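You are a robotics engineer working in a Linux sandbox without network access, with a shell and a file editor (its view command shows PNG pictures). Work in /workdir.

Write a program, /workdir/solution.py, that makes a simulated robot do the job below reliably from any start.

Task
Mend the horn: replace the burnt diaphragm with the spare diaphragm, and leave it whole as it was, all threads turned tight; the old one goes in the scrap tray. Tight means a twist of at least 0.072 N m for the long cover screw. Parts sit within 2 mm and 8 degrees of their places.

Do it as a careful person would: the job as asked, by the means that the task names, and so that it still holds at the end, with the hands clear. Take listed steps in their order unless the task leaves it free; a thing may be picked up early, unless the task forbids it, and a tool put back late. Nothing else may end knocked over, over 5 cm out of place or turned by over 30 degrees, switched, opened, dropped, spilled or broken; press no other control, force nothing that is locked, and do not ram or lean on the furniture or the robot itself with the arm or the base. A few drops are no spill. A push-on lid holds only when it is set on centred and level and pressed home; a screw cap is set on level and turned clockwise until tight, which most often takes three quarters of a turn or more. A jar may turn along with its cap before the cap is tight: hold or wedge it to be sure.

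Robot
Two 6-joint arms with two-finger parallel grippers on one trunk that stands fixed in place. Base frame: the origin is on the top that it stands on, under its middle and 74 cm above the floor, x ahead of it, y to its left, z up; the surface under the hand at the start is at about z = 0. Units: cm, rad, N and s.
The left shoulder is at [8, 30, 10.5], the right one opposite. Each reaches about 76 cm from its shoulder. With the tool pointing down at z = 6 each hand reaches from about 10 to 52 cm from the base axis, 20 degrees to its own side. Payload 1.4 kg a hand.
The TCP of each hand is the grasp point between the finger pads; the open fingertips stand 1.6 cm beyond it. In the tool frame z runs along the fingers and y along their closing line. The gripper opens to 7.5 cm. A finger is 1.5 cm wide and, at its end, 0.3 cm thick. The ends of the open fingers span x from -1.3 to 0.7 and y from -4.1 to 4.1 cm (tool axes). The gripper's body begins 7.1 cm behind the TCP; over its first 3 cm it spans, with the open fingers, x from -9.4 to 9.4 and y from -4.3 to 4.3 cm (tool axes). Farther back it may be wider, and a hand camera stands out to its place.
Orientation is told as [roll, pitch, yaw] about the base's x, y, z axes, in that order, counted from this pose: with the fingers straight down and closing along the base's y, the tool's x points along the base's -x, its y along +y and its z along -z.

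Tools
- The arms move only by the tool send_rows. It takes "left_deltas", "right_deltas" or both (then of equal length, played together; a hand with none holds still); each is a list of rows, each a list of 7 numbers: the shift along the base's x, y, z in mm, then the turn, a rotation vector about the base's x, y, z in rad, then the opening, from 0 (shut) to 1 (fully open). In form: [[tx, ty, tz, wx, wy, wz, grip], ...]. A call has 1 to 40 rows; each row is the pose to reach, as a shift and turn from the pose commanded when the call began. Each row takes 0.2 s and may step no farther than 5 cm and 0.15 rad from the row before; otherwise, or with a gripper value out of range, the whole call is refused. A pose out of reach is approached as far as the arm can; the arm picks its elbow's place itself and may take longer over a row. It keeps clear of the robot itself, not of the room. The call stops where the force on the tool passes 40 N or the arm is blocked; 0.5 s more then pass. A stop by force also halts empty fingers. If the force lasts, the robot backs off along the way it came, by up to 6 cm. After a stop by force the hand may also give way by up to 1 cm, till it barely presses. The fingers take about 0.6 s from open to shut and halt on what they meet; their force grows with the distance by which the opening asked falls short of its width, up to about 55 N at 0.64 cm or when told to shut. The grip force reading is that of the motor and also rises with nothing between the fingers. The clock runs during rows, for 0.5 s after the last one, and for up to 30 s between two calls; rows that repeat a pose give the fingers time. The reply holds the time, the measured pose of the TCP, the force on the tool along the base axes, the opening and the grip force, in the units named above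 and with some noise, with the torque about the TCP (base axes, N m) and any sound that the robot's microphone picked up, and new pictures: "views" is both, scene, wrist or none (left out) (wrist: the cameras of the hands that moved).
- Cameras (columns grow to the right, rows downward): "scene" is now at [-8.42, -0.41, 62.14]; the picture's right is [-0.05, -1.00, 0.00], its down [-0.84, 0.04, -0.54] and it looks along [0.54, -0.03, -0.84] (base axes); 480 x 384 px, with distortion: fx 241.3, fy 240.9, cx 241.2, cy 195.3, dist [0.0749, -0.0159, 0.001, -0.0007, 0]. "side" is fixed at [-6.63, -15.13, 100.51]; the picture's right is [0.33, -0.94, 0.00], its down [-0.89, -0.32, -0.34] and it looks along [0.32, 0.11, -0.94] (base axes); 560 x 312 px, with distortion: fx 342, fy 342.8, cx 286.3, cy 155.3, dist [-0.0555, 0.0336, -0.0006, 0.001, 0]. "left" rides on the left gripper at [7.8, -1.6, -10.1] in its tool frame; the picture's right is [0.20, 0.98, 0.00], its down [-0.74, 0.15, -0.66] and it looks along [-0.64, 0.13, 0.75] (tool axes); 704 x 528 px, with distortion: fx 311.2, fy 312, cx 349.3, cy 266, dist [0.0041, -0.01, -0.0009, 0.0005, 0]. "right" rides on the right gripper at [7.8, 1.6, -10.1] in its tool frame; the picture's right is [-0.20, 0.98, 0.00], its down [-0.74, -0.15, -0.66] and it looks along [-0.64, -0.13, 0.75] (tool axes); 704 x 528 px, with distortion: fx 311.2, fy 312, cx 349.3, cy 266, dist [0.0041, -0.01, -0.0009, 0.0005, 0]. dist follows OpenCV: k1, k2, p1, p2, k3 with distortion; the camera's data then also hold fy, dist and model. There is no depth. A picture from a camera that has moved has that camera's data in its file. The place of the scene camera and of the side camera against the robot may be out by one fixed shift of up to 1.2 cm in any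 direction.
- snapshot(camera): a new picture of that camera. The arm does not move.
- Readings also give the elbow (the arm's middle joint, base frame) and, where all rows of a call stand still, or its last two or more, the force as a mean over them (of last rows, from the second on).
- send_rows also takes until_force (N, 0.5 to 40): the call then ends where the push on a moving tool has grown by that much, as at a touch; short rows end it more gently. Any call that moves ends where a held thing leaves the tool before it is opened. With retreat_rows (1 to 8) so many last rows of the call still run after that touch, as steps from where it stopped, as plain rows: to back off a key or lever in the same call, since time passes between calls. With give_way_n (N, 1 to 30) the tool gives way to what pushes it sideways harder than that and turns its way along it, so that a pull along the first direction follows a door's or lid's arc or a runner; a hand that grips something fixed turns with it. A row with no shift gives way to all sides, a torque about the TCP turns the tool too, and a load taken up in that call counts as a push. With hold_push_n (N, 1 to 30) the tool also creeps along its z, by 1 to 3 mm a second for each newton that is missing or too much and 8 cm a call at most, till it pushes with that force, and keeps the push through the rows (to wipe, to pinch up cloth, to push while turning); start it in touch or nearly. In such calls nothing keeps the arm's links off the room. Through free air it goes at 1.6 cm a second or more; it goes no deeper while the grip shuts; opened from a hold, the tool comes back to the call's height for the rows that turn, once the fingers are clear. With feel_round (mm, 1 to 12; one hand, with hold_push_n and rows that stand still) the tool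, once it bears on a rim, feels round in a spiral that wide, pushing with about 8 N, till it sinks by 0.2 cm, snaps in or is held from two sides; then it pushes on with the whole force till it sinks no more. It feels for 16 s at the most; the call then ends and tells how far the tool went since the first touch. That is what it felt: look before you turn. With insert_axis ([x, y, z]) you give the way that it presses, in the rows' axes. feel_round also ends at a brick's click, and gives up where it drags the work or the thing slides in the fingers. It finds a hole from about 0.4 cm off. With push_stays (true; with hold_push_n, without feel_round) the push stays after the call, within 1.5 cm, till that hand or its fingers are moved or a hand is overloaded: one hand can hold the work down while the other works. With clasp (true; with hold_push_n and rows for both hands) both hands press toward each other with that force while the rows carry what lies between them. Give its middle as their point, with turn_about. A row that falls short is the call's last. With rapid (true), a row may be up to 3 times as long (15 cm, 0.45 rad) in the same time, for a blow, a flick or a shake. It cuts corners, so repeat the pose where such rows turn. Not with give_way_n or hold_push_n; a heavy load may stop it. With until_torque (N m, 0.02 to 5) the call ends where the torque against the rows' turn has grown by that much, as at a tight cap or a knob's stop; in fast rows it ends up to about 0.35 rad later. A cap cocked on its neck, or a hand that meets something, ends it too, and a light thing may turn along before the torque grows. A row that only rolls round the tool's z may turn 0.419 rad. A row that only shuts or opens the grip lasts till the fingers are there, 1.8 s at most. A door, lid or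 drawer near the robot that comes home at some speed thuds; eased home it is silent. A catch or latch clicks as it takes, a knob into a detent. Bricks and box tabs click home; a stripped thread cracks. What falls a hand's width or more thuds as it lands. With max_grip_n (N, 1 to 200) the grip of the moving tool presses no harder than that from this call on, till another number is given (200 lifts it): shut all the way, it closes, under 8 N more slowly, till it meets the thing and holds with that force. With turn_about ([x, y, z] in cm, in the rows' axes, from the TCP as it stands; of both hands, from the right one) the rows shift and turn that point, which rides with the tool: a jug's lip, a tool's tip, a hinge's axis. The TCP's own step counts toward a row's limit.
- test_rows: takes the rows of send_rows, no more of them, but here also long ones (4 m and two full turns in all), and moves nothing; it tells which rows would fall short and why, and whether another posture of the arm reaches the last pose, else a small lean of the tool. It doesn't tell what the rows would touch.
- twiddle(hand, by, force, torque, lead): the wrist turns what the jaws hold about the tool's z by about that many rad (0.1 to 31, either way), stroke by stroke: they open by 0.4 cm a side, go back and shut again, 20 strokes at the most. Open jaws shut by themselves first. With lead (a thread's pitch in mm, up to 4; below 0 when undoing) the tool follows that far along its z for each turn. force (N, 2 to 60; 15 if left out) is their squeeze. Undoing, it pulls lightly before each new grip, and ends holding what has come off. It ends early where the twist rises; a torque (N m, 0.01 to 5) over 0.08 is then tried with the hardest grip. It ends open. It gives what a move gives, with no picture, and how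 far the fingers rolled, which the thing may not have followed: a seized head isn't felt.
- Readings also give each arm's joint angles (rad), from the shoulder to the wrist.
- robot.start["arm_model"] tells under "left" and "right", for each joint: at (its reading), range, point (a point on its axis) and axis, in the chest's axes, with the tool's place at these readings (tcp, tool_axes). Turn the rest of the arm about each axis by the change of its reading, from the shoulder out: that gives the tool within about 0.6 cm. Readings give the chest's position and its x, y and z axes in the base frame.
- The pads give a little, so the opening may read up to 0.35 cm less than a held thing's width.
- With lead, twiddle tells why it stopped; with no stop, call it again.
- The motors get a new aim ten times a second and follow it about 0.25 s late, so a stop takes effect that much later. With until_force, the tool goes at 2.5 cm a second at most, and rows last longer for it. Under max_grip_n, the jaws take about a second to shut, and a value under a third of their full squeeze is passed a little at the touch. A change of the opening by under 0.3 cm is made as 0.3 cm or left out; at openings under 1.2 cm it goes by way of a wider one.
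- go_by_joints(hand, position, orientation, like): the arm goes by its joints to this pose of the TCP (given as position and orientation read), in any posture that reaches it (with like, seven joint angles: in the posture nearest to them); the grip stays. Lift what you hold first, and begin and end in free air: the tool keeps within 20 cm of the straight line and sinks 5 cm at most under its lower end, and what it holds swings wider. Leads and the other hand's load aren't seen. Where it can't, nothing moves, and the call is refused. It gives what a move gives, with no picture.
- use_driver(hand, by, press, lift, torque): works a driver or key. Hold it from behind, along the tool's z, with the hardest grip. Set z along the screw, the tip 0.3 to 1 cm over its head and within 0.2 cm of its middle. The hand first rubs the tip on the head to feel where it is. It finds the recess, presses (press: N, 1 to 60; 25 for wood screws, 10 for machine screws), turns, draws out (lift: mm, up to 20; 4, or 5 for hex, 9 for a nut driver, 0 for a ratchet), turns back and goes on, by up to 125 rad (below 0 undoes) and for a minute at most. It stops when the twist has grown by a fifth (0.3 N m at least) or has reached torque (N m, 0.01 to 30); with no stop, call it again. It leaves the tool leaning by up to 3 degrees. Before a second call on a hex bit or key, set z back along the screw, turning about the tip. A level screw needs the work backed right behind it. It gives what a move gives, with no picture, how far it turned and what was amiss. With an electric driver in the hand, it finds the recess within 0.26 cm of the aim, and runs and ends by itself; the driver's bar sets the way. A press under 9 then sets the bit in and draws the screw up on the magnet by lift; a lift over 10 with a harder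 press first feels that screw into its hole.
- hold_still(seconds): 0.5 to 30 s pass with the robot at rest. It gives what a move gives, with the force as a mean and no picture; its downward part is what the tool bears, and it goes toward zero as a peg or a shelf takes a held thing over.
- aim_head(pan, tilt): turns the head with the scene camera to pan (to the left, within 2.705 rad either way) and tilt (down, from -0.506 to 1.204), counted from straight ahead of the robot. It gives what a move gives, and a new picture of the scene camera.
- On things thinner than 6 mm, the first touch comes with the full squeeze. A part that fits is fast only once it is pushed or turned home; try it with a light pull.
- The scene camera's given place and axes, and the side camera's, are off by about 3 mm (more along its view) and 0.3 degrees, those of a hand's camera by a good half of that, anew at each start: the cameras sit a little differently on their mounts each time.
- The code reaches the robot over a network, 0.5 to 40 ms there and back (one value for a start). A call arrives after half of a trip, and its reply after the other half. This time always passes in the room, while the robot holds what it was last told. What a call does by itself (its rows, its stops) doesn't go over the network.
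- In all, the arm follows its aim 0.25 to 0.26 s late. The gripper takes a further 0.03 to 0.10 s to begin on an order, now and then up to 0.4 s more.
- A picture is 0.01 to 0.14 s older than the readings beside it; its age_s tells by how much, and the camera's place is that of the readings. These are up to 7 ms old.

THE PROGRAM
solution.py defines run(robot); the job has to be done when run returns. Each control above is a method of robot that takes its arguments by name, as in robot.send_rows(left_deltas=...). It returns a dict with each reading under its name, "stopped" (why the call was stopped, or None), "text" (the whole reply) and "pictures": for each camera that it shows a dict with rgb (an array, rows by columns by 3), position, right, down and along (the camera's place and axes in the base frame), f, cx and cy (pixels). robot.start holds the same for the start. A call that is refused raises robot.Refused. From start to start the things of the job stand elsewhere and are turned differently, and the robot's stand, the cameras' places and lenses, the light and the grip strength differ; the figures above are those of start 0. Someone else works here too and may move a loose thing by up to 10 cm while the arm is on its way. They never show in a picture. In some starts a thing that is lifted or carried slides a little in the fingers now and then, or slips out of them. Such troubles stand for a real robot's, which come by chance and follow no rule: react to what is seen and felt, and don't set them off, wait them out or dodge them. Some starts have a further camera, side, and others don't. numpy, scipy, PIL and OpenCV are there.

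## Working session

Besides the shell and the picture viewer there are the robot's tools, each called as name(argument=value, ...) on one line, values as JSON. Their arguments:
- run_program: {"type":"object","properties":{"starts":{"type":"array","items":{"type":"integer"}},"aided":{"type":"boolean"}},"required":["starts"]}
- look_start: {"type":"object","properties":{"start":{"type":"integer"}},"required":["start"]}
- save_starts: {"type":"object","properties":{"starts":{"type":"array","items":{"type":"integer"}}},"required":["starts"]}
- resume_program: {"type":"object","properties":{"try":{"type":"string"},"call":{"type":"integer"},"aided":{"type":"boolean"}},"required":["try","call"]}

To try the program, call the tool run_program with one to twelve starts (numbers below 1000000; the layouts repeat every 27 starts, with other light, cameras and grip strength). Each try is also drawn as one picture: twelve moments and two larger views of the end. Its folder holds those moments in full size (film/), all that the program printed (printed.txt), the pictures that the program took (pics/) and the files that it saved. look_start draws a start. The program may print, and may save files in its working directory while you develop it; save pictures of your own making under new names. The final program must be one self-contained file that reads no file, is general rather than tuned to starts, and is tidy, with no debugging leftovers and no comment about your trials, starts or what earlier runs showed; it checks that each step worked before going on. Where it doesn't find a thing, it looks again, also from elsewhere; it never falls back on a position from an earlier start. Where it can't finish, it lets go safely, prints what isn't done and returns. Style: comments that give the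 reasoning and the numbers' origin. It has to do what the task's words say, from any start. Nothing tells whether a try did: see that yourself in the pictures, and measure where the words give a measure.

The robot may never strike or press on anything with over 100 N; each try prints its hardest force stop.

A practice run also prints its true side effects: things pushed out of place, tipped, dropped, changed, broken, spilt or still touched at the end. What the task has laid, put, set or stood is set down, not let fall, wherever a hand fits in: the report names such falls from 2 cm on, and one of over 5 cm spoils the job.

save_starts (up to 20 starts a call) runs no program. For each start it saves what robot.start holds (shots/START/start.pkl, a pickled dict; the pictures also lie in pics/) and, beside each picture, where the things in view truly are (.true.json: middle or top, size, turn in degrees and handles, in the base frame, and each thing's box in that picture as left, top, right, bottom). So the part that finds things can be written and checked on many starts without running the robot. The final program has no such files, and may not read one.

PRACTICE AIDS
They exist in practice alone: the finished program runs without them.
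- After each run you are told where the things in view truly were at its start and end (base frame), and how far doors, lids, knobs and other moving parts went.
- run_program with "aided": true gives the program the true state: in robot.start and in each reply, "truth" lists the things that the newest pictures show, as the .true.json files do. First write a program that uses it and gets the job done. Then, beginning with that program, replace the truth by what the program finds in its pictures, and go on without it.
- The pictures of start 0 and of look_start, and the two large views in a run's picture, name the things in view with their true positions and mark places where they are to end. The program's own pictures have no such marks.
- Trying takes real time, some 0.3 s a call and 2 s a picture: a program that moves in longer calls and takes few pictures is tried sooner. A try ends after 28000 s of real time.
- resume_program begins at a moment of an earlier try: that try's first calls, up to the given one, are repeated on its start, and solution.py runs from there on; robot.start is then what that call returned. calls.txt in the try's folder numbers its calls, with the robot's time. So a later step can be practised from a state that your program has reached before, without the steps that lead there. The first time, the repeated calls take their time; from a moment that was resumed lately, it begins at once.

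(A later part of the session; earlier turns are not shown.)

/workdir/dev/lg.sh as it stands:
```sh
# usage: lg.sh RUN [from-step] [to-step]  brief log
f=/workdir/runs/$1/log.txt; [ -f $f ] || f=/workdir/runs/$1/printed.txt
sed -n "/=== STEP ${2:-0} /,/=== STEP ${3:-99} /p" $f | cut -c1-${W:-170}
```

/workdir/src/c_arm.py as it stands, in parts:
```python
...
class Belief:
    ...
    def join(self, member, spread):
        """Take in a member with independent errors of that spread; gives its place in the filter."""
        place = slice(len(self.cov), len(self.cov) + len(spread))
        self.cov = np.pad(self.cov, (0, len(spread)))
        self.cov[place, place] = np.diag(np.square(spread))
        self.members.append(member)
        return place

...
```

run_program(starts=[4,5,6,7,9,10], aided=true)

```text
start 4: the program ran to its end; ended at 919 s after 582 calls; force stops 0; side effects: none; picture: runs/038_start4/film.png
truly, at the start (base frame, cm): spare diaphragm middle [14.6, -21.0, 0.8], turned 101.0 degrees; blue driver cover middle [28.2, -15.0, 9.8], turned -90.0 degrees; long cover screw middle [31.9, -15.0, 9.0], turned -90.0 degrees; scrap top [28.8, 13.0, 0.4], turned -90.0 degrees; leaflet middle [51.2, -16.9, 13.3], turned -97.0 degrees; speaker horn middle [27.8, -15.0, 4.2], turned -90.0 degrees; scrap tray middle [28.8, 13.0, 1.5], turned -90.0 degrees; cross screwdriver middle [42.1, -45.2, 10.1], turned -4.0 degrees; electric cross screwdriver middle [33.9, -44.6, 15.9], turned -4.0 degrees; tool block middle [38.0, -44.9, 3.5], turned -4.0 degrees; pink packing pad middle [18.3, -33.0, 0.4], turned -90.0 degrees; spirit bottle middle [13.3, -43.0, 4.1], turned -91.0 degrees; screw block middle [16.8, 1.0, 1.3], turned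 -90.0 degrees
truly, at the end (base frame, cm): spare diaphragm middle [27.6, -15.1, 8.6], turned -93.0 degrees; blue driver cover middle [28.0, -15.0, 9.8], turned -92.0 degrees; long cover screw middle [31.7, -15.2, 9.0], turned -63.0 degrees; long cover screw middle [25.6, -11.5, 9.0], turned 167.0 degrees; long cover screw middle [25.4, -18.6, 9.0], turned 39.0 degrees; burnt diaphragm middle [29.1, 12.8, 1.2], turned -64.0 degrees; scrap top [28.9, 12.9, 0.4], turned -90.0 degrees; electric cross screwdriver middle [33.8, -44.9, 15.9], turned -4.0 degrees; way bar (green end pushed in: it drives in; red: o middle [33.8, -45.3, 10.8], slid to 0.5 (shut -0.5, open 0.5); pink packing pad middle [18.3, -33.0, 0.4], turned -90.0 degrees; speaker horn middle [27.6, -15.1, 4.2], turned -92.0 degrees; electric cross screwdriver shaft middle [33.8, -44.7, 5.5], turned to 9731.3 degrees (shut 0.0, open 360.0); cross screwdriver middle [42.1, -45.2, 10.1], turned -3.0 degrees; spirit bottle middle [13.3, -43.0, 4.1], turned -91.0 degrees; tool block middle [38.0, -44.9, 3.5], turned -3.0 degrees; scrap tray middle [28.9, 12.9, 1.5], turned -90.0 degrees
truly, parts that move: way bar (green end pushed in: it drives in; red: o slides from -5 (shut) to 5 (open) mm: -5 at the start, -5 to 5 on the way, 5 at the end; electric cross screwdriver shaft turns from 0 (shut) to 360 (open) degrees: 0.1 at the start, 0.1 to 15615 on the way, 9731.3 at the end
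=== DONE call 582 t 918.6 real 1173
X 1 M 1 pick False 0 seat False 0 run_driver 7 hunt 0

start 5: the program ran to its end; ended at 1162 s after 846 calls; force stops 0; side effects: hn horn was pushed out of place; hn drivers power is still touched; picture: runs/038_start5/film.png
truly, at the start (base frame, cm): spare diaphragm middle [40.4, -26.7, 0.8], turned 146.0 degrees; blue driver cover middle [38.2, -10.0, 9.8], turned -90.0 degrees; scrap top [38.8, 18.0, 0.4], turned -90.0 degrees; cross screwdriver middle [41.0, -39.4, 10.1], turned 13.0 degrees; way bar (green end pushed in: it drives in; red: o middle [32.8, -40.7, 10.8], slid to -0.5 (shut -0.5, open 0.5); tool block middle [37.0, -40.3, 3.5], turned 13.0 degrees; electric cross screwdriver middle [32.9, -41.1, 15.9], turned 13.0 degrees; electric cross screwdriver shaft middle [32.9, -41.2, 5.5], turned to 0.1 degrees (shut 0.0, open 360.0); scrap tray middle [38.8, 18.0, 1.5], turned -90.0 degrees; pink packing pad middle [28.3, -28.0, 0.4], turned -90.0 degrees; spirit bottle middle [23.3, -38.0, 4.1], turned -91.0 degrees; speaker horn middle [37.8, -10.0, 4.2], turned -90.0 degrees; leaflet middle [63.5, -15.4, 13.3], turned -95.0 degrees; screw block middle [26.8, 6.0, 1.3], turned -90.0 degrees
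truly, at the end (base frame, cm): spare diaphragm middle [32.0, -12.1, 8.6], turned -115.0 degrees; blue driver cover middle [32.4, -12.3, 9.8], turned -115.0 degrees; long cover screw middle [49.2, -0.3, 0.3], turned -40.0 degrees; long cover screw middle [31.7, -8.0, 9.4], turned 76.0 degrees; long cover screw middle [28.7, -14.5, 9.0], turned 105.0 degrees; scrap top [38.8, 18.0, 0.4], turned -90.0 degrees; electric cross screwdriver middle [35.5, -13.8, 27.6], turned 28.0 degrees; way bar (green end pushed in: it drives in; red: o middle [36.0, -14.2, 22.6], slid to 0.5 (shut -0.5, open 0.5); electric cross screwdriver shaft middle [35.9, -13.8, 17.2], turned to 8914.9 degrees (shut 0.0, open 360.0); speaker horn middle [32.1, -12.1, 4.2], turned -115.0 degrees; screw block middle [26.8, 6.0, 1.3], turned -90.0 degrees; pink packing pad middle [28.3, -28.0, 0.4], turned -90.0 degrees; cross screwdriver middle [41.0, -39.4, 10.1], turned 13.0 degrees; scrap tray middle [38.8, 18.0, 1.5], turned -90.0 degrees; leaflet middle [63.5, -15.4, 13.3], turned -95.0 degrees; spirit bottle middle [23.3, -38.0, 4.1], turned -91.0 degrees
truly, parts that move: way bar (green end pushed in: it drives in; red: o slides from -5 (shut) to 5 (open) mm: -5 at the start, -5 to 5 on the way, 5 at the end; electric cross screwdriver shaft turns from 0 (shut) to 360 (open) degrees: 0.1 at the start, 0.1 to 18792.5 on the way, 8914.9 at the end
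FAILED tighten the cover screws GiveUp('screw 1 could not be turned')
['main_', '<lambda>', 'drive_all', 'drive']
X 1 M 7 pick False 0 seat False 1 run_driver 16 hunt 0

start 6: the program ran to its end; ended at 829 s after 521 calls; force stops 0; side effects: none; picture: runs/038_start6/film.png
truly, at the start (base frame, cm): spare diaphragm middle [25.5, -8.3, 0.8], turned 79.0 degrees; blue driver cover middle [38.2, -10.0, 9.8], turned -90.0 degrees; long cover screw middle [41.9, -10.0, 9.0], turned -90.0 degrees; long cover screw middle [35.8, -13.6, 9.0], turned -90.0 degrees; scrap top [38.8, 18.0, 0.4], turned -90.0 degrees; speaker horn middle [37.8, -10.0, 4.2], turned -90.0 degrees; way bar (green end pushed in: it drives in; red: o middle [42.6, -36.1, 10.8], slid to -0.5 (shut -0.5, open 0.5); scrap tray middle [38.8, 18.0, 1.5], turned -90.0 degrees; electric cross screwdriver middle [42.8, -36.5, 15.9], turned 26.0 degrees; cross screwdriver middle [50.3, -33.0, 10.1], turned 26.0 degrees; electric cross screwdriver shaft middle [42.8, -36.6, 5.5], turned to 0.1 degrees (shut 0.0, open 360.0); pink packing pad middle [28.3, -28.0, 0.4], turned -90.0 degrees; tool block middle [46.6, -34.8, 3.5], turned 26.0 degrees; spirit bottle middle [23.3, -38.0, 4.1], turned -91.0 degrees; screw block middle [26.8, 6.0, 1.3], turned -90.0 degrees; leaflet middle [66.8, -1.6, 13.3], turned -91.0 degrees
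truly, at the end (base frame, cm): spare diaphragm middle [37.6, -10.0, 8.6], turned -91.0 degrees; blue driver cover middle [38.0, -10.0, 9.8], turned -91.0 degrees; long cover screw middle [41.7, -10.1, 9.0], turned -11.0 degrees; long cover screw middle [35.7, -6.4, 9.0], turned 26.0 degrees; long cover screw middle [35.4, -13.5, 9.0], turned -19.0 degrees; burnt diaphragm middle [38.7, 18.0, 1.2], turned -57.0 degrees; scrap top [38.8, 18.0, 0.4], turned -90.0 degrees; electric cross screwdriver middle [42.8, -36.9, 15.9], turned 26.0 degrees; spirit bottle middle [23.3, -38.0, 4.1], turned -91.0 degrees; way bar (green end pushed in: it drives in; red: o middle [43.0, -37.3, 10.8], slid to 0.5 (shut -0.5, open 0.5); pink packing pad middle [28.3, -28.0, 0.4], turned -90.0 degrees; electric cross screwdriver shaft middle [42.8, -36.7, 5.5], turned to 8172.2 degrees (shut 0.0, open 360.0); cross screwdriver middle [50.3, -33.0, 10.1], turned 26.0 degrees; scrap tray middle [38.8, 18.0, 1.5], turned -90.0 degrees; tool block middle [46.6, -34.8, 3.5], turned 26.0 degrees; speaker horn middle [37.6, -10.0, 4.2], turned -92.0 degrees
truly, parts that move: way bar (green end pushed in: it drives in; red: o slides from -5 (shut) to 5 (open) mm: -5 at the start, -5 to 5 on the way, 5 at the end; electric cross screwdriver shaft turns from 0 (shut) to 360 (open) degrees: 0.1 at the start, 0.1 to 14026.2 on the way, 8172.2 at the end
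=== DONE call 521 t 828.5 real 1065
X 5 M 0 pick False 1 seat False 0 run_driver 7 hunt 0

start 7: the program ran to its end; ended at 940 s after 665 calls; force stops 0; side effects: hn drivers power is still touched; picture: runs/038_start7/film.png
truly, at the start (base frame, cm): spare diaphragm middle [21.9, -14.8, 1.3], turned -164.0 degrees; blue driver cover middle [38.2, -10.0, 9.8], turned -90.0 degrees; scrap top [38.8, 18.0, 0.4], turned -90.0 degrees; electric cross screwdriver middle [44.3, -40.4, 15.9], turned 1.0 degrees; electric cross screwdriver shaft middle [44.2, -40.5, 5.5], turned to 0.1 degrees (shut 0.0, open 360.0); scrap tray middle [38.8, 18.0, 1.5], turned -90.0 degrees; tool block middle [48.5, -40.5, 3.5], turned 1.0 degrees; cross screwdriver middle [52.6, -40.4, 10.1], turned 1.0 degrees; spirit bottle middle [23.3, -38.0, 4.1], turned -91.0 degrees; speaker horn middle [37.8, -10.0, 4.2], turned -90.0 degrees; pink packing pad middle [19.3, -20.4, 0.4], turned -83.0 degrees; leaflet middle [62.8, -12.4, 13.3], turned -99.0 degrees; screw block middle [26.8, 6.0, 1.3], turned -90.0 degrees
truly, at the end (base frame, cm): spare diaphragm middle [37.8, -10.0, 8.6], turned -92.0 degrees; blue driver cover middle [38.3, -10.0, 9.8], turned -89.0 degrees; long cover screw middle [35.7, -6.5, 9.4], turned -56.0 degrees; long cover screw middle [35.8, -13.6, 9.0], turned 43.0 degrees; burnt diaphragm middle [39.8, 17.9, 1.2], turned -60.0 degrees; scrap top [39.1, 17.9, 0.4], turned -90.0 degrees; electric cross screwdriver middle [40.3, -10.4, 27.8], turned 30.0 degrees; way bar (green end pushed in: it drives in; red: o middle [40.6, -11.0, 22.8], slid to 0.5 (shut -0.5, open 0.5); electric cross screwdriver shaft middle [40.3,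 -10.6, 17.4], turned to 12695.2 degrees (shut 0.0, open 360.0); screw block middle [26.8, 6.0, 1.3], turned -90.0 degrees; speaker horn middle [37.8, -10.0, 4.2], turned -90.0 degrees; pink packing pad middle [19.3, -20.4, 0.4], turned -83.0 degrees; scrap tray middle [39.1, 17.9, 1.5], turned -90.0 degrees; leaflet middle [62.8, -12.4, 13.3], turned -99.0 degrees; cross screwdriver middle [52.6, -40.4, 10.1], turned 1.0 degrees; tool block middle [48.5, -40.5, 3.5], turned 1.0 degrees
truly, parts that move: electric cross screwdriver shaft turns from 0 (shut) to 360 (open) degrees: 0.1 at the start, 0.1 to 14627.4 on the way, 12695.2 at the end; way bar (green end pushed in: it drives in; red: o slides from -5 (shut) to 5 (open) mm: -5 at the start, -5 to 5 on the way, 5 at the end
   !! STOPPED 179 send_rows stopped in row 8 (left hand): the held thing left the tool; the commanded pose is now the measured one
the ring slipped out of the left hand; looking for it
FAILED tighten the cover screws GiveUp('screw 1 could not be turned')
['main_', '<lambda>', 'drive_all', 'drive']
X 0 M 2 pick False 0 seat False 0 run_driver 13 hunt 0

start 9: the program ran to its end; ended at 843 s after 565 calls; force stops 0; side effects: none; picture: runs/038_start9/film.png
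truly, at the start (base frame, cm): spare diaphragm middle [40.1, -13.5, 0.8], turned -74.0 degrees; blue driver cover middle [28.2, -10.0, 9.8], turned -90.0 degrees; scrap top [28.8, 18.0, 0.4], turned -90.0 degrees; scrap tray middle [28.8, 18.0, 1.5], turned -90.0 degrees; tool block middle [29.2, -44.6, 3.5], turned -29.0 degrees; leaflet middle [57.0, -12.4, 13.3], turned -87.0 degrees; speaker horn middle [27.8, -10.0, 4.2], turned -90.0 degrees; pink packing pad middle [18.3, -28.0, 0.4], turned -90.0 degrees; screw block middle [16.8, 6.0, 1.3], turned -90.0 degrees
truly, at the end (base frame, cm): spare diaphragm middle [27.6, -10.1, 8.6], turned -92.0 degrees; blue driver cover middle [28.2, -10.0, 9.8], turned -92.0 degrees; long cover screw middle [31.7, -10.2, 9.0], turned 73.0 degrees; long cover screw middle [25.7, -6.4, 9.0], turned -26.0 degrees; long cover screw middle [25.5, -13.5, 9.0], turned -78.0 degrees; burnt diaphragm middle [29.2, 17.8, 1.2], turned -56.0 degrees; scrap top [28.9, 18.0, 0.4], turned -90.0 degrees; electric cross screwdriver middle [25.5, -42.7, 15.9], turned -29.0 degrees; way bar (green end pushed in: it drives in; red: o middle [25.3, -43.1, 10.8], slid to 0.5 (shut -0.5, open 0.5); cross screwdriver middle [32.8, -46.6, 10.1], turned -29.0 degrees; electric cross screwdriver shaft middle [25.5, -42.6, 5.5], turned to 12246.9 degrees (shut 0.0, open 360.0); spirit bottle middle [13.3, -38.0, 4.1], turned -91.0 degrees; pink packing pad middle [18.3, -28.0, 0.4], turned -90.0 degrees; tool block middle [29.2, -44.6, 3.5], turned -29.0 degrees; scrap tray middle [28.9, 18.0, 1.5], turned -90.0 degrees; speaker horn middle [27.6, -10.1, 4.2], turned -92.0 degrees
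truly, parts that move: way bar (green end pushed in: it drives in; red: o slides from -5 (shut) to 5 (open) mm: -5 at the start, -5 to 5 on the way, 5 at the end; electric cross screwdriver shaft turns from 0 (shut) to 360 (open) degrees: 0.1 at the start, 0.1 to 18001.6 on the way, 12246.9 at the end
=== DONE call 565 t 843.2 real 1160
X 0 M 1 pick False 0 seat False 0 run_driver 8 hunt 0

start 10: the program ran to its end; ended at 541 s after 308 calls; force stops 0; side effects: hn drivers power is still touched; picture: runs/038_start10/film.png
truly, at the start (base frame, cm): spare diaphragm middle [47.8, -8.3, 0.8], turned 86.0 degrees; blue driver cover middle [33.2, -15.0, 9.8], turned -90.0 degrees; long cover screw middle [36.9, -15.0, 9.0], turned -90.0 degrees; scrap top [33.8, 13.0, 0.4], turned -90.0 degrees; speaker horn middle [32.8, -15.0, 4.2], turned -90.0 degrees; cross screwdriver middle [45.6, -37.6, 10.1], turned 15.0 degrees; way bar (green end pushed in: it drives in; red: o middle [37.5, -39.2, 10.8], slid to -0.5 (shut -0.5, open 0.5); electric cross screwdriver middle [37.6, -39.7, 15.9], turned 15.0 degrees; tool block middle [41.7, -38.7, 3.5], turned 15.0 degrees; electric cross screwdriver shaft middle [37.6, -39.8, 5.5], turned to 0.1 degrees (shut 0.0, open 360.0); scrap tray middle [33.8, 13.0, 1.5], turned -90.0 degrees; pink packing pad middle [23.3, -33.0, 0.4], turned -90.0 degrees; leaflet middle [63.2, -15.0, 13.3], turned -90.0 degrees; spirit bottle middle [18.3, -43.0, 4.1], turned -91.0 degrees; screw block middle [21.8, 1.0, 1.3], turned -90.0 degrees
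truly, at the end (base frame, cm): spare diaphragm middle [32.8, -15.0, 8.6], turned -90.0 degrees; clamping ring middle [37.1, 26.5, 0.5], turned -36.0 degrees; blue driver cover middle [36.5, -0.1, 2.0], turned -76.0 degrees; long cover screw middle [40.1, 0.8, 1.7], turned 119.0 degrees; long cover screw middle [35.0, -4.1, 1.7], turned 96.0 degrees; burnt diaphragm middle [34.3, 12.7, 1.2], turned -62.0 degrees; scrap top [34.0, 12.9, 0.4], turned -90.0 degrees; electric cross screwdriver middle [17.6, -41.4, 26.2], turned -47.0 degrees; way bar (green end pushed in: it drives in; red: o middle [17.9, -40.9, 21.2], slid to -0.5 (shut -0.5, open 0.5); electric cross screwdriver shaft middle [17.4, -41.1, 15.8], turned to 14876.6 degrees (shut 0.0, open 360.0); spirit bottle middle [18.3, -43.0, 4.1], turned -91.0 degrees; pink packing pad middle [23.3, -33.0, 0.4], turned -90.0 degrees; cross screwdriver middle [45.6, -37.6, 10.1], turned 15.0 degrees; tool block middle [41.7, -38.7, 3.5], turned 15.0 degrees; speaker horn middle [32.8, -15.0, 4.2], turned -90.0 degrees; scrap tray middle [34.0, 12.9, 1.5], turned -90.0 degrees
truly, parts that move: way bar (green end pushed in: it drives in; red: o slides from -5 (shut) to 5 (open) mm: -5 at the start, -5 to -5 on the way, -5 at the end; electric cross screwdriver shaft turns from 0 (shut) to 360 (open) degrees: 0.1 at the start, 0.1 to 14876.6 on the way, 14876.6 at the end
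FAILED put in the ring GiveUp('the ring can not be seen well')
['main_', '<lambda>', 'persist', 'inspect']
X 14 M 0 pick False 1 seat False 0 run_driver 3 hunt 4
```

```bash
cd /workdir; grep -n '=== STEP' runs/038_start7/log.txt; W=185 bash dev/lg.sh 038_start7 11 12 | grep -v 'grip(' | head -120
```

```text
1:=== STEP 0 find the things call 0 t 0.0 real 0
18:=== STEP 1 lay the spare diaphragm ready call 15 t 45.7 real 27
22:=== STEP 2 take the driver call 17 t 49.6 real 31
36:=== STEP 3 undo the cover screws call 34 t 77.8 real 58
129:=== STEP 4 take off the cover call 133 t 209.0 real 275
155:=== STEP 5 take out the ring call 161 t 250.1 real 350
201:=== STEP 6 lay the burnt diaphragm in the scrap tray call 209 t 325.7 real 445
230:=== STEP 7 put in the spare diaphragm call 243 t 379.0 real 519
271:=== STEP 8 put in the ring call 289 t 449.1 real 616
305:=== STEP 9 put on the cover call 321 t 501.2 real 680
343:=== STEP 10 set the driver to drive in call 364 t 562.5 real 802
355:=== STEP 11 tighten the cover screws call 389 t 610.8 real 850
=== STEP 11 tighten the cover screws call 389 t 610.8 real 850
> inspect(horn, left) #389 t611
 .  391 l horn 0.98/192 step [-1.6  1.6 -3.4  0.3  0.3  0.1] sd [2.4 2.6 3.4 0.4 0.3 0.3] ERR [-0.9 -8.  -0.3] mm yaw -1 tilt 0
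> drive(2, True) #392 t617
 > aim_driver(2, 11.45, (0,0)) #392 t617
  .  394 r driver 0.95/125 step [ 0.3 -0.3 -0.  -0.1 -0.1 -0. ] sd [2.7 0.6 1.1 0.2 0.9 0.3] ERR [-0.9 -9.1 -1.1] mm tilt [ 0.2 -0.1]
  .  396 l horn 1.00/217 step [-0.6 -1.2  1.  -0.1 -0.1  0. ] sd [1.4 1.4 1.5 0.3 0.2 0.3] ERR [-0.9 -7.9 -0.3] mm yaw -1 tilt 0
  .  396 l driver 0.98/77 step [ 0.8  1.3  0.6 -0.2  0.2  0.1] sd [1.6 2.6 1.7 0.3 0.4 0.5] ERR [-1.1 -7.9 -0.6] mm tilt [ 0.2 -0. ]
  .  399 l horn 1.00/201 step [ 1.5  0.7 -0.9  0.1 -0.2  0.2] sd [2.2 1.8 1.8 0.3 0.4 0.4] ERR [-1.2 -8.3 -0.3] mm yaw -1 tilt 0
  .  399 l driver 0.96/105 step [-0.3  0.9  0.   0.   0.1 -0.3] sd [1.  1.4 0.9 0.3 0.3 0.4] ERR [-1.8 -8.6 -0.3] mm tilt [0.1 0.1]
  = right.settle([ 36.61 -13.87  28.72], (0.05,0.05,0.25), 0.03, [10.73  0.09 13.52]) False at [ 36.9  -13.59  29.  ] w 4.17 F [2.3, 1.7, 0.3] calls 10
  .  410 l horn 1.00/200 step [ 0.  -0.1 -0.1 -0.  -0.1  0.1] sd [0.3 0.4 0.3 0.2 0.1 0.2] ERR [-1.3 -8.3 -0.3] mm yaw -1 tilt 0
  .  410 l driver 0.95/102 step [ 0.1 -0.   0.1  0.1  0.1 -0.2] sd [0.6 0.7 0.6 0.2 0.2 0.4] ERR [-1.7 -8.4 -0. ] mm tilt [0.1 0. ]
  = right.settle([ 36.59 -13.88  28.72], (0.05,0.05,0.25), 0.03, [10.73  0.09 13.52]) False at [ 36.98 -13.66  28.81] w 4.17 F [0.0, -0.6, -3.5] calls 10
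  .  421 l horn 1.00/200 step [-0.  -0.1 -0.  -0.  -0.1  0.1] sd [0.3 0.3 0.3 0.2 0.1 0.2] ERR [-1.4 -8.5 -0.3] mm yaw -1 tilt 0
  .  421 l driver 0.96/103 step [ 0.1 -0.1  0.1  0.  -0.  -0.2] sd [0.5 0.7 0.4 0.2 0.2 0.3] ERR [-1.9 -7.3  0.2] mm tilt [ 0.7 -0.1]
  = right.settle([ 36.59 -13.89  28.72], (0.05,0.05,0.25), 0.03, [10.73  0.09 13.52]) False at [ 36.83 -13.61  28.71] w 4.17 F [1.7, 1.4, -0.4] calls 10
  .  432 l horn 1.00/200 step [-0.  -0.  -0.  -0.  -0.1  0.1] sd [0.2 0.3 0.3 0.2 0.1 0.1] ERR [-1.4 -8.5 -0.3] mm yaw -1 tilt 0
  .  432 l driver 0.95/102 step [ 0.4 -0.4 -0.   0.  -0.  -0.2] sd [0.6 0.7 0.4 0.2 0.2 0.3] ERR [-1.7 -7.1  0.2] mm tilt [ 0.3 -0.1]
 < aim_driver True
 > run_driver(2, 11.10, True) #432 t661
  = right.dip(-1.12, [10.73  0.09 13.52]) -0.25 at [ 36.51 -13.68  27.08] w 4.17 F [-1.1, -1.6, -5.8] calls 2
  p (2, 4, 4) tip [ 32.32 -16.19   9.39] F [-1.4, 0.5, -3.7] [0.04, -0.09, 0.01]
  .  436 l horn 1.00/202 step [-0.1 -0.1 -0.  -0.  -0.1  0.1] sd [0.2 0.3 0.3 0.1 0.1 0.1] ERR [-1.5 -8.5 -0.3] mm yaw -1 tilt 0
  .  436 l driver 1.00/123 step [ 0.7 -0.4 -0.1 -0.   0.  -0.2] sd [1.1 1.  0.8 0.2 0.3 0.3] ERR [-3.1 -7.   0.7] mm tilt [ 0.7 -0.2]
  p (3, 0, 0) tip [ 32.88 -15.96   9.42] F [-0.4, -0.1, -6.4] [0.05, -0.05, -0.02]
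  = right.dip(2.96, [10.73  0.09 13.52]) 0.09 at [ 33.09 -15.29  29.07] w 4.17 F [0.5, 0.2, -3.9] calls 3
 < run_driver False
 > aim_driver(2, 11.45, (0,0)) #440 t671
  .  442 r driver 0.98/130 step [ 0.3 -0.1 -0.  -0.  -0.2  0. ] sd [2.7 0.6 1.1 0.2 0.9 0.3] ERR [-1.4 -8.8 -0.8] mm tilt [ 0.5 -0.2]
  .  443 l horn 1.00/202 step [-0.1 -0.  -0.  -0.  -0.   0.1] sd [0.2 0.3 0.2 0.1 0.1 0.1] ERR [-1.5 -8.6 -0.3] mm yaw -1 tilt 0
  .  443 l driver 0.95/101 step [-0.6  1.2  0.8  0.1  0.  -0. ] sd [1.3 1.2 1.  0.3 0.4 0.4] ERR [-2.5 -8.1 -0.1] mm tilt [ 0.5 -0.3]
  .  446 l horn 1.00/220 step [-0.8 -0.3  0.4  0.1 -0.1 -0.1] sd [2.1 2.  1.9 0.3 0.3 0.4] ERR [-1.6 -8.5 -0.3] mm yaw -1 tilt 0
  .  446 l driver 1.00/90 step [-0.2 -0.5 -0.8 -0.2  0.5  0. ] sd [0.9 1.  0.7 0.2 0.3 0.3] ERR [-2.1 -8.2 -0.4] mm tilt [ 0.6 -0.5]
  = right.settle([ 36.56 -13.9   28.72], (0.05,0.05,0.25), 0.03, [10.73  0.08 13.52]) True at [ 36.88 -13.61  28.68] w 4.17 F [1.1, 0.2, -2.7] calls 8
  .  455 l horn 1.00/218 step [-0.1  0.   0.2  0.1 -0.1  0. ] sd [0.4 0.3 0.3 0.1 0.1 0.2] ERR [-1.7 -8.5 -0.3] mm yaw -1 tilt 0
  .  455 l driver 1.00/83 step [-0.1 -0.3 -0.4  0.1  0.  -0.1] sd [0.6 0.6 0.5 0.2 0.2 0.3] ERR [-2.7 -7.9 -0.5] mm tilt [ 0.7 -0. ]
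 < aim_driver True
 > run_driver(2, 11.10, True) #455 t689
  = right.dip(-1.05, [10.73  0.08 13.52]) -0.04 at [ 36.37 -13.53  27.05] w 4.15 F [-0.8, -0.6, -2.1] calls 3
  p (2, 4, 4) tip [ 32.16 -15.88   9.48] F [0.2, -0.5, -2.3] [0.06, -0.12, 0.04]
  .  460 l horn 1.00/218 step [-0.1  0.   0.1  0.1 -0.   0. ] sd [0.3 0.3 0.3 0.1 0.1 0.2] ERR [-1.7 -8.4 -0.3] mm yaw -1 tilt 0
  .  460 l driver 0.90/85 step [-0.2 -0.4 -0.1 -0.1  0.3 -0. ] sd [1.  0.9 0.8 0.2 0.2 0.3] ERR [-4.7 -7.3 -0.3] mm tilt [0.8 0.1]
  p (3, 0, 0) tip [ 32.9  -15.52   9.47] F [-0.1, -0.2, -3.6] [0.05, -0.03, 0.0]
  = right.dip(2.90, [10.73  0.08 13.52]) 0.10 at [ 33.29 -14.78  28.94] w 4.15 F [0.6, 0.4, -1.7] calls 3
 < run_driver False
 > aim_driver(2, 11.45, (0.12,0)) #464 t700
  .  466 r driver 0.96/127 step [ 0.7 -0.2  0.  -0.  -0.4  0.1] sd [2.7 0.6 1.1 0.2 0.9 0.3] ERR [-1.5 -9.5 -1.3] mm tilt [ 0.3 -0.2]
  .  467 l horn 1.00/218 step [-0.1  0.   0.1  0.1 -0.   0. ] sd [0.3 0.2 0.3 0.1 0.1 0.1] ERR [-1.9 -8.6 -0.3] mm yaw -1 tilt 0
  .  467 l driver 1.00/88 step [ 0.5  0.1  1.  -0.1  0.  -0. ] sd [1.2 1.2 1.  0.2 0.4 0.3] ERR [-1.1 -9.1 -0.4] mm tilt [ 0.3 -0.2]
  .  470 l horn 1.00/200 step [ 0.2 -0.1 -0.3 -0.  -0.1  0. ] sd [2.3 1.8 1.8 0.3 0.3 0.3] ERR [-2.  -8.6 -0.3] mm yaw -1 tilt 0
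  .  470 l driver 0.94/103 step [-0.7  0.8 -0.3  0.1  0.  -0. ] sd [0.8 1.  0.7 0.3 0.3 0.3] ERR [-2.1 -7.6  0.2] mm tilt [ 0.3 -0.2]
  = right.settle([ 36.66 -13.91  28.72], (0.05,0.05,0.25), 0.03, [10.69  0.07 13.54]) True at [ 36.9  -13.74  28.9 ] w 4.15 F [1.5, 1.0, -0.6] calls 8
  .  479 l horn 1.00/200 step [ 0.  -0.  -0.  -0.1 -0.   0.1] sd [0.3 0.4 0.3 0.2 0.1 0.2] ERR [-2.1 -8.6 -0.3] mm yaw -1 tilt 0
  .  479 l driver 0.95/102 step [ 0.  -0.2 -0.1  0.   0.  -0. ] sd [0.5 0.6 0.5 0.2 0.2 0.3] ERR [-1.9 -7.2 -0.1] mm tilt [ 0.7 -0.1]
 < aim_driver True
 > run_driver(2, 11.10, True) #479 t718
  = right.dip(-1.29, [10.69  0.07 13.54]) 0.65 at [ 36.84 -13.57  28.1 ] w 4.17 F [-3.1, -2.4, -0.6] calls 2
  p (2, 4, 4) tip [ 35.15 -14.43  11.03] F [3.1, 1.8, 6.2] [-0.06, 0.02, -0.02]
  .  483 l horn 1.00/200 step [ 0.  -0.  -0.  -0.  -0.   0.1] sd [0.3 0.3 0.3 0.2 0.1 0.1] ERR [-2.1 -8.7 -0.3] mm yaw -1 tilt 0
  .  483 l driver 0.93/102 step [ 0.1 -0.   0.5  0.1  0.  -0.1] sd [0.9 0.9 0.8 0.2 0.2 0.3] ERR [-2.4 -8.3 -0.3] mm tilt [0.3 0. ]
  p (3, 0, 0) tip [ 34.47 -14.69  10.99] F [2.1, -0.9, -0.9] [0.02, -0.02, 0.02]
  = right.dip(1.37, [10.69  0.07 13.54]) -0.03 at [ 34.9  -14.44  29.41] w 4.15 F [1.9, 0.3, -2.7] calls 2
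 < run_driver False
 > aim_driver(2, 11.45, (-0.06,0.10)) #486 t726
  .  488 r driver 0.98/131 step [-0.2 -0.1 -0.   0.   0.   0. ] sd [2.7 0.6 1.1 0.2 0.9 0.3] ERR [-2.  -8.4 -0.1] mm tilt [ 0.5 -0.4]
  .  489 l horn 1.00/200 step [-0. -0. -0. -0. -0.  0.] sd [0.2 0.3 0.3 0.1 0.1 0.1] ERR [-2.1 -8.7 -0.3] mm yaw -1 tilt 0
  .  489 l driver 0.96/103 step [-0.3  0.6  0.5  0.1  0.  -0. ] sd [1.2 1.1 0.9 0.2 0.3 0.3] ERR [-2.5 -8.   0.3] mm tilt [ 0.6 -0.4]
  .  492 l horn 1.00/217 step [-0.2  0.   0.4  0.1 -0.   0. ] sd [2.1 2.1 1.9 0.3 0.3 0.4] ERR [-2.1 -8.6 -0.3] mm yaw -1 tilt 0
  .  492 l driver 1.00/90 step [-0.4 -0.7 -0.9 -0.1  0.4  0. ] sd [0.9 0.9 0.7 0.2 0.3 0.3] ERR [-2.5 -8.3 -0.2] mm tilt [ 0.7 -0. ]
  = right.settle([ 36.46 -13.8   28.72], (0.05,0.05,0.25), 0.03, [10.74  0.07 13.52]) True at [ 36.72 -13.6   28.89] w 4.15 F [0.6, -0.2, -1.7] calls 10
  .  503 l horn 1.00/217 step [-0.1  0.   0.1  0.1 -0.   0. ] sd [0.4 0.3 0.3 0.1 0.1 0.2] ERR [-2.2 -8.6 -0.3] mm yaw -1 tilt 0
  .  503 l driver 1.00/86 step [ 0.  -0.3 -0.2  0.1  0.  -0.1] sd [0.5 0.7 0.5 0.2 0.2 0.3] ERR [-3.6 -7.5 -0.4] mm tilt [0.7 0. ]
 < aim_driver True
 > run_driver(2, 11.10, True) #503 t746
  = right.dip(-1.26, [10.74  0.07 13.52]) 0.23 at [ 37.08 -13.25  27.8 ] w 4.15 F [-1.8, -1.4, -3.1] calls 3
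  p (2, 4, 4) tip [ 35.4  -14.28  10.71] F [0.0, 0.2, 1.9] [0.04, -0.02, 0.01]
  .  508 l horn 1.00/217 step [-0.1  0.   0.1  0.1 -0.   0. ] sd [0.3 0.3 0.3 0.1 0.1 0.2] ERR [-2.2 -8.6 -0.3] mm yaw -1 tilt 0
  .  508 l driver 0.94/77 step [-0.2 -0.7  0.3 -0.   0.  -0.1] sd [0.9 1.  0.8 0.2 0.2 0.3] ERR [-3.9 -7.4 -0.7] mm tilt [ 0.6 -0.3]
  p (7, 7) tip [ 35.42 -14.33  10.75] F [-0.3, 0.8, 0.9] [0.06, -0.13, -0.03]
  p (10, 10) tip [ 35.46 -14.34  10.71] F [3.1, 1.8, 6.9] [0.01, -0.06, 0.06]
  p (13, 13) tip [ 35.4  -14.31  10.62] F [-0.9, -0.5, 7.0] [-0.09, -0.08, 0.01]
  p (17, 17) tip [ 35.25 -14.4   10.47] F [1.7, 1.8, 13.6] [0.02, 0.1, 0.02]
  p (17, 17) tip [ 35.23 -14.36  10.34] F [0.6, -0.7, 10.5] [-0.05, -0.02, 0.02]
   ## 514 heard: click
  p (17, 17) tip [ 35.21 -14.4   10.33] F [0.2, 0.7, 11.9] [-0.08, 0.08, 0.14]
  p (13, 10, 7, 5, 5) tip [ 35.41 -14.31  10.4 ] F [3.2, 2.8, 6.0] [-0.01, -0.04, -0.08]
  .  516 l horn 1.00/217 step [-0.1 -0.   0.1  0.1 -0.   0. ] sd [0.3 0.2 0.3 0.1 0.1 0.1] ERR [-2.2 -8.6 -0.3] mm yaw -1 tilt 0
  .  516 l driver 0.94/79 step [ 0.3 -1.3 -0.2 -0.1  0.1 -0.2] sd [1.9 2.1 1.8 0.3 0.4 0.4] ERR [-3.1 -8.1 -0.3] mm tilt [ 0.9 -0.2]
  p (3, 0, 0) tip [ 35.47 -14.44  10.38] F [0.9, 2.5, -1.4] [0.07, -0.12, -0.01]
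  = right.dip(1.97, [10.74  0.07 13.52]) -0.12 at [ 35.31 -13.93  29.1 ] w 4.17 F [-1.3, -0.4, -5.4] calls 3
 < run_driver True
> drive(0, True) #520 t764
 > aim_driver(0, 11.45, (0,0)) #520 t764
  .  522 r driver 0.93/124 step [ 0.5  0.1  0.   0.  -0.3  0.1] sd [2.7 0.6 1.1 0.2 0.9 0.3] ERR [ -1.4 -12.   -2.1] mm tilt [ 0.1 -0.4]
  .  524 l horn 0.99/205 step [ 1.8  1.7 -0.   0.1  0.   0.3] sd [0.6 0.5 0.5 0.1 0.1 0.2] ERR [-2.2 -8.5 -0.3] mm yaw -1 tilt 0
  .  524 l driver 0.95/75 step [ 2.2  1.3  0.8 -0.3  0.2  0.3] sd [1.7 1.8 1.9 0.3 0.5 0.4] ERR [ -1.6 -11.   -1.5] mm tilt [ 0.  -0.2]
  .  527 l horn 1.00/205 step [-0.1 -0.3 -0.7 -0.  -0.  -0. ] sd [2.2 1.7 1.7 0.3 0.3 0.3] ERR [-3.6 -9.5 -0.3] mm yaw -1 tilt 0
  .  527 l driver 0.89/96 step [-1.7  1.5 -0.2  0.3  0.3 -0.1] sd [1.3 1.3 1.  0.3 0.3 0.4] ERR [ -3.  -10.8  -0.2] mm tilt [ 0.4 -0.4]
  = right.settle([ 42.55 -10.61  28.65], (0.05,0.05,0.25), 0.03, [10.73  0.08 13.52]) True at [ 42.9  -10.35  28.79] w 4.15 F [3.2, 1.8, -0.2] calls 8
  .  536 l horn 1.00/205 step [ 0.  -0.1 -0.1 -0.1 -0.   0. ] sd [0.3 0.4 0.3 0.2 0.1 0.2] ERR [-3.8 -9.6 -0.3] mm yaw -1 tilt 0
  .  536 l driver 0.74/85 step [ 0.9 -0.3  0.4  0.  -0.1 -0. ] sd [0.6 0.8 0.7 0.2 0.2 0.4] ERR [ -3.9 -10.5  -0.6] mm tilt [ 0.6 -0.4]
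 < aim_driver True
 > run_driver(0, 11.10, True) #536 t786
  = right.dip(-1.31, [10.74  0.08 13.51]) -0.15 at [ 42.41 -10.4   27.81] w 4.15 F [-1.0, -0.9, -4.5] calls 3
  p (2, 4, 4) tip [ 39.1  -12.31  10.26] F [2.6, 0.4, 1.5] [0.01, -0.04, 0.04]
  .  541 l horn 1.00/205 step [ 0.  -0.  -0.1 -0.1 -0.   0. ] sd [0.3 0.3 0.3 0.2 0.1 0.1] ERR [-4.  -9.7 -0.3] mm yaw -1 tilt 0
  .  541 l driver 0.97/94 step [ 0.6 -0.9 -0.2  0.1  0.1 -0.2] sd [1.  1.1 0.9 0.3 0.3 0.4] ERR [-4.4 -9.7 -0.7] mm tilt [ 0.5 -0.3]
  p (3, 0, 0) tip [ 39.64 -12.14  10.39] F [4.2, 2.5, 0.8] [0.01, -0.02, 0.01]
  = right.dip(1.90, [10.74  0.08 13.51]) 0.03 at [ 41.13 -11.23  30.66] w 4.17 F [0.8, 0.6, -3.2] calls 3
 < run_driver False
 > aim_driver(0, 11.45, (0,0)) #545 t797
  .  547 r driver 0.96/128 step [ 0.  -0.1 -0.  -0.  -0.2 -0. ] sd [2.7 0.6 1.1 0.2 0.9 0.3] ERR [ -2.8 -11.1  -1.6] mm tilt [ 0.3 -0.6]
  .  548 l horn 1.00/205 step [ 0.  -0.  -0.  -0.1 -0.   0. ] sd [0.2 0.3 0.3 0.1 0.1 0.1] ERR [-4.2 -9.9 -0.3] mm yaw -1 tilt 0
  .  548 l driver 0.84/87 step [-0.6  0.8  0.7  0.1  0.1  0.1] sd [1.2 1.3 1.  0.3 0.3 0.4] ERR [ -3.8 -10.8  -1. ] mm tilt [ 0.4 -0.6]
  .  551 l horn 1.00/208 step [-1.3 -1.2  0.8  0.  -0.1 -0.2] sd [2.  2.  1.9 0.3 0.3 0.3] ERR [ -4.4 -10.   -0.3] mm yaw -1 tilt 0
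  .  551 l driver 1.00/88 step [-1.  -1.  -1.  -0.3  0.5  0. ] sd [1.  1.1 0.9 0.3 0.3 0.4] ERR [ -4.  -12.4  -0.5] mm tilt [ 0.7 -0. ]
  = right.settle([ 42.48 -10.66  28.65], (0.05,0.05,0.25), 0.03, [10.77  0.06 13.49]) True at [ 42.74 -10.45  28.46] w 4.15 F [-6.1, -2.6, -8.7] calls 8
  .  560 l horn 1.00/208 step [-0.1  0.   0.1  0.1 -0.1  0. ] sd [0.3 0.3 0.3 0.1 0.1 0.2] ERR [ -4.6 -10.2  -0.4] mm yaw -1 tilt 0
  .  560 l driver 1.00/106 step [ 0.1 -0.2  0.2  0.1 -0.1 -0. ] sd [0.7 0.7 0.7 0.2 0.2 0.3] ERR [ -4.1 -11.8  -1.3] mm tilt [0.4 0. ]
```

```bash
cd /workdir; cat > dev/sd.py <<'E'
import json,numpy as np,sys
np.set_printoptions(precision=0,suppress=True,linewidth=200)
run,a,b=sys.argv[1],int(sys.argv[2]),int(sys.argv[3])
f=lambda x:' '.join('%4.0f'%(1000*v) for v in x)
for l in open(f'/workdir/runs/{run}/sends.jsonl'):
    d=json.loads(l)
    if a<=d['n']<=b and (len(sys.argv)<5 or d['side'][0]==sys.argv[4]):
        A,q,q0,a0=np.array(d['aims'][-1]),np.array(d['q']),np.array(d['q0']),np.array(d['a0'])
        print(d['n'],d['side'][0],'daim',f(A-a0),'| dq',f(q-q0),'| lead',f(A-q-np.array(d['trim'])-np.array(d['strain'])),'| trim',f(d['trim']),'| str',f(d['strain']),d['F'])
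E
python dev/sd.py 038_start7 393 440 r
```

```text
393 r daim  664  479 -337 -156   13   14 | dq  668  479 -338 -141   16   22 | lead    1  -10   11  -40    0    2 | trim    4   -4   -2   -2    5    1 | str   -0  -13  -12  -31   -0    0 [1.5, 0.1, -2.0]
394 r daim    0    0    0    0    0    0 | dq    0    0    0   -0    0    0 | lead    2   -7    7  -37    0    3 | trim    3   -7    1   -4    5    0 | str    0  -13  -12  -31   -0    0 [-0.8, -1.9, -4.7]
397 r daim  -21  -68  127  -63  -16  -13 | dq   -9  -50  115  -58   -2   -2 | lead  -10  -25   20  -42  -13   -8 | trim    3   -7    1   -4    5    0 | str   -0  -12  -12  -30   -0    0 [1.5, 1.6, 0.3]
400 r daim    6   59  -66   36   10    5 | dq    1   34  -41   15   -0   -1 | lead   -5    3   -8  -20   -3   -2 | trim    3  -11    3   -6    5    0 | str   -0  -13  -12  -30   -0    0 [-2.1, -1.5, -6.7]
401 r daim    1  -26    3   -8    0   -4 | dq    0   -2   -6    1    1    0 | lead   -4  -21    1  -29   -4   -7 | trim    3  -11    3   -6    5    0 | str    0  -13  -12  -30   -0    0 [0.0, 1.6, -1.2]
402 r daim    0    5    0   -4    1    2 | dq    0    0    0   -0    0    0 | lead   -4  -15    1  -33   -3   -5 | trim    3  -11    3   -6    5    0 | str   -0  -13  -12  -30   -0    0 [0.8, 0.3, -2.5]
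403 r daim   -0    0    0   -7    0    0 | dq    0   -0    0   -1    0    0 | lead   -4  -15    0  -39   -3   -5 | trim    3  -11    3   -6    5    0 | str    0  -13  -12  -30   -0    0 [0.3, 0.7, -4.1]
404 r daim    0    0    0   -7    0    0 | dq    0    0   -1   -4    1   -0 | lead   -4  -15    2  -42   -4   -4 | trim    3  -11    3   -6    5    0 | str    0  -13  -12  -31   -0    0 [-1.7, -0.3, -5.1]
405 r daim    0    0    0   -4    1    9 | dq    0   -0    0   -2   -2    2 | lead   -4  -15    1  -43   -1    4 | trim    3  -11    3   -6    5    0 | str    0  -13  -12  -31   -0    0 [-0.3, 0.4, -3.0]
406 r daim    0    0    0   -5    0  -12 | dq    0   -0   -1  -13    3   -2 | lead   -4  -15    2  -34   -4   -7 | trim    3  -11    3   -6    5    0 | str    0  -13  -12  -32   -0    0 [1.1, 0.1, -3.1]
407 r daim    0  -11   21    0   -3    2 | dq    2   -9   10   -1    0    1 | lead   -5  -17   14  -34   -7   -6 | trim    3  -11    3   -6    5    0 | str   -0  -13  -12  -32   -0    0 [2.8, 1.8, 0.0]
408 r daim    2    3    2    0    2    1 | dq    0   -1    6   -0   -0   -0 | lead   -4  -13   10  -34   -5   -5 | trim    3  -11    3   -6    5    0 | str    0  -13  -12  -32   -0    0 [-1.6, -1.3, -5.1]
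409 r daim    0    0   -3   -7    0    0 | dq    0   -0   -8   -1   -1   -1 | lead   -4  -12   15  -39   -4   -4 | trim    3  -11    3   -6    5    0 | str   -0  -13  -12  -32   -0    0 [2.3, 1.7, 0.3]
411 r daim   -0    4    2   35    1   -2 | dq    2    0    7   11    3    1 | lead   -6   -8   10  -17   -6   -7 | trim    3  -11    3   -6    5    0 | str   -0  -13  -12  -31   -0    0 [1.8, 1.0, -1.2]
412 r daim    2    0   -4   -8    2   -1 | dq    0    0   -1    3    0   -2 | lead   -4   -8    7  -27   -4   -6 | trim    3  -11    3   -6    5    0 | str    0  -13  -12  -31   -0    0 [-0.2, -1.3, -3.2]
413 r daim    0    0   -1   -6    0    1 | dq    0    0   -0   -0   -0   -1 | lead   -4   -8    6  -33   -3   -5 | trim    3  -11    3   -6    5    0 | str    0  -13  -12  -31   -0    0 [-1.8, -1.5, -5.1]
414 r daim    0    0   -0   -7    0    0 | dq    0   -1    1   -7    0    0 | lead   -4   -7    6  -33   -3   -5 | trim    3  -11    3   -6    5    0 | str   -0  -13  -12  -31   -0    0 [0.0, 0.0, -2.5]
415 r daim    0    0    0   -4    0    0 | dq    0    0   -2   -4    0   -1 | lead   -4   -7    7  -33   -4   -5 | trim    3  -11    3   -6    5    0 | str   -0  -13  -12  -31   -0    0 [0.5, -0.2, -2.2]
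416 r daim    0    0   -1   -1    0    9 | dq    0    0   -0   -0    1    4 | lead   -4   -8    6  -35   -4   -0 | trim    3  -11    3   -6    5    0 | str   -0  -13  -12  -31   -0    0 [-3.2, -1.5, -8.3]
417 r daim    0    0   -0   -3    1   -1 | dq    0   -0    1   -1   -2   -1 | lead   -4   -7    6  -36   -1    1 | trim    3  -11    3   -6    5    0 | str    0  -13  -12  -32   -0    0 [-1.1, -1.5, -3.3]
418 r daim    0    0    0   -2    0  -12 | dq    0   -0    1   -1   -1   -6 | lead   -4   -7    4  -38   -1   -6 | trim    3  -11    3   -6    5    0 | str    0  -13  -12  -32   -0    0 [-1.9, -0.4, -5.4]
419 r daim    0    0    0   -2    0    1 | dq    0    0    0    0    0    0 | lead   -4   -7    4  -40   -1   -5 | trim    3  -11    3   -6    5    0 | str    0  -13  -12  -32   -0    0 [-1.5, 0.3, -5.7]
420 r daim    0    0    0   -2    0    0 | dq    0    0   -1   -5    6    1 | lead   -4   -7    5  -36   -7   -6 | trim    3  -11    3   -6    5    0 | str    0  -13  -12  -32   -0    0 [0.0, -0.6, -3.5]
422 r daim   -0   -8   12   32   -4    3 | dq    0   -0    4   17   -1    2 | lead   -4  -15   13  -23  -10   -5 | trim    3  -11    3   -6    5    0 | str    0  -13  -12  -30   -0    0 [2.3, 0.8, -0.1]
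423 r daim    0   -1   -5   -5   -4    2 | dq    0    0   -0    1   -2   -2 | lead   -4  -17    8  -29  -11   -1 | trim    3  -11    3   -6    5    0 | str    0  -13  -12  -30   -0    0 [0.9, 0.1, -3.6]
424 r daim    0   -2   -0   -7   -2    0 | dq    0   -1   -0   -5    0    0 | lead   -4  -18    8  -30  -13   -1 | trim    3  -11    3   -6    5    0 | str    0  -13  -12  -31   -0    0 [1.1, 0.2, -2.2]
425 r daim    0    5   -0   -6   -2    0 | dq    0    0    0   -0    0    0 | lead   -4  -13    7  -35  -15   -1 | trim    3  -11    3   -6    5    0 | str    0  -13  -12  -31   -0    0 [0.5, 0.8, -3.2]
426 r daim    0    0    0   -7   -2    0 | dq    0   -0   -1   -4    0    0 | lead   -4  -12    8  -38  -17   -1 | trim    3  -11    3   -6    5    0 | str    0  -13  -12  -31   -0    0 [0.2, -0.2, -3.3]
427 r daim    0    0   -1   -3   -2    0 | dq    0   -0    1  -12   -6   -0 | lead   -4  -12    7  -29  -13   -1 | trim    3  -11    3   -6    5    0 | str    0  -13  -12  -32   -0    0 [1.7, 2.0, -0.6]
428 r daim    0  -10   11    0    0   -9 | dq    0    0   -0    2   -2   -5 | lead   -4  -22   18  -31  -11   -6 | trim    3  -11    3   -6    5    0 | str    0  -13  -12  -32   -0    0 [0.4, -0.9, -2.9]
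429 r daim    0   -2    3    2    0   -5 | dq    0   -1    1   -1   -0   -0 | lead   -4  -22   20  -29  -11  -11 | trim    3  -11    3   -6    5    0 | str   -0  -13  -12  -32   -0    0 [2.6, 1.2, 0.0]
430 r daim    0   -2    3    0    0   -5 | dq    0   -1    2    4   -1  -10 | lead   -4  -24   21  -33  -10   -6 | trim    3  -11    3   -6    5    0 | str    0  -13  -12  -32   -0    0 [0.1, 0.8, -2.6]
431 r daim    0    5   -5   -2    0    0 | dq    0   -1    2   -3    1    0 | lead   -4  -18   14  -32  -11   -7 | trim    3  -11    3   -6    5    0 | str    0  -13  -12  -32   -0    0 [1.7, 1.4, -0.4]
433 r daim    5   51  -14   32   11    7 | dq    2   28   -4   23    3    0 | lead   -1    5    4  -26   -3   -0 | trim    3  -11    3   -6    5    0 | str    0  -13  -12  -28   -0   -0 [-1.3, -1.3, -4.3]
434 r daim    3    6   -4   26    3    0 | dq    6   16   -4   27    5    1 | lead   -3   -5    4  -30   -5   -1 | trim    3  -11    3   -6    5    0 | str    0  -13  -11  -26    0   -0 [-1.1, -1.6, -5.8]
435 r daim    3   21   11   60    5    1 | dq    0   16    5   45   -1   -1 | lead   -0  -15   -5  -39    1    1 | trim    3  -11    3   -6    5    0 | str    0    3    2   -1   -0   -0 [-1.4, 0.5, -3.7]
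437 r daim    0  -16  -14  -30    0   -0 | dq    0    0   -3  -13    1   -0 | lead   -0  -16   -3  -36    0    1 | trim    3  -11    3   -6    5    0 | str   -0  -12  -11  -22    0   -0 [-0.4, -0.1, -6.4]
438 r daim    2  -84    3   36   -0   -1 | dq    4  -80   -5   25    3    1 | lead   -2  -20    5  -21   -3   -1 | trim    3  -11    3   -6    5    0 | str    0  -12  -11  -26    0   -0 [2.3, 1.3, -0.7]
439 r daim    5  -17   -5   21    3    1 | dq    3  -19   -2   21    0    1 | lead   -1  -18    2  -21   -0   -1 | trim    3  -11    3   -6    5    0 | str    0  -11  -11  -26    0   -0 [0.0, 0.5, -3.3]
440 r daim    3   -5   -2   21    0    1 | dq    6   -2   -1   22    4   -0 | lead   -3  -22    1  -23   -4    0 | trim    3  -11    3   -6    5    0 | str    0  -11  -11  -25    0   -0 [0.5, 0.2, -3.9]
```

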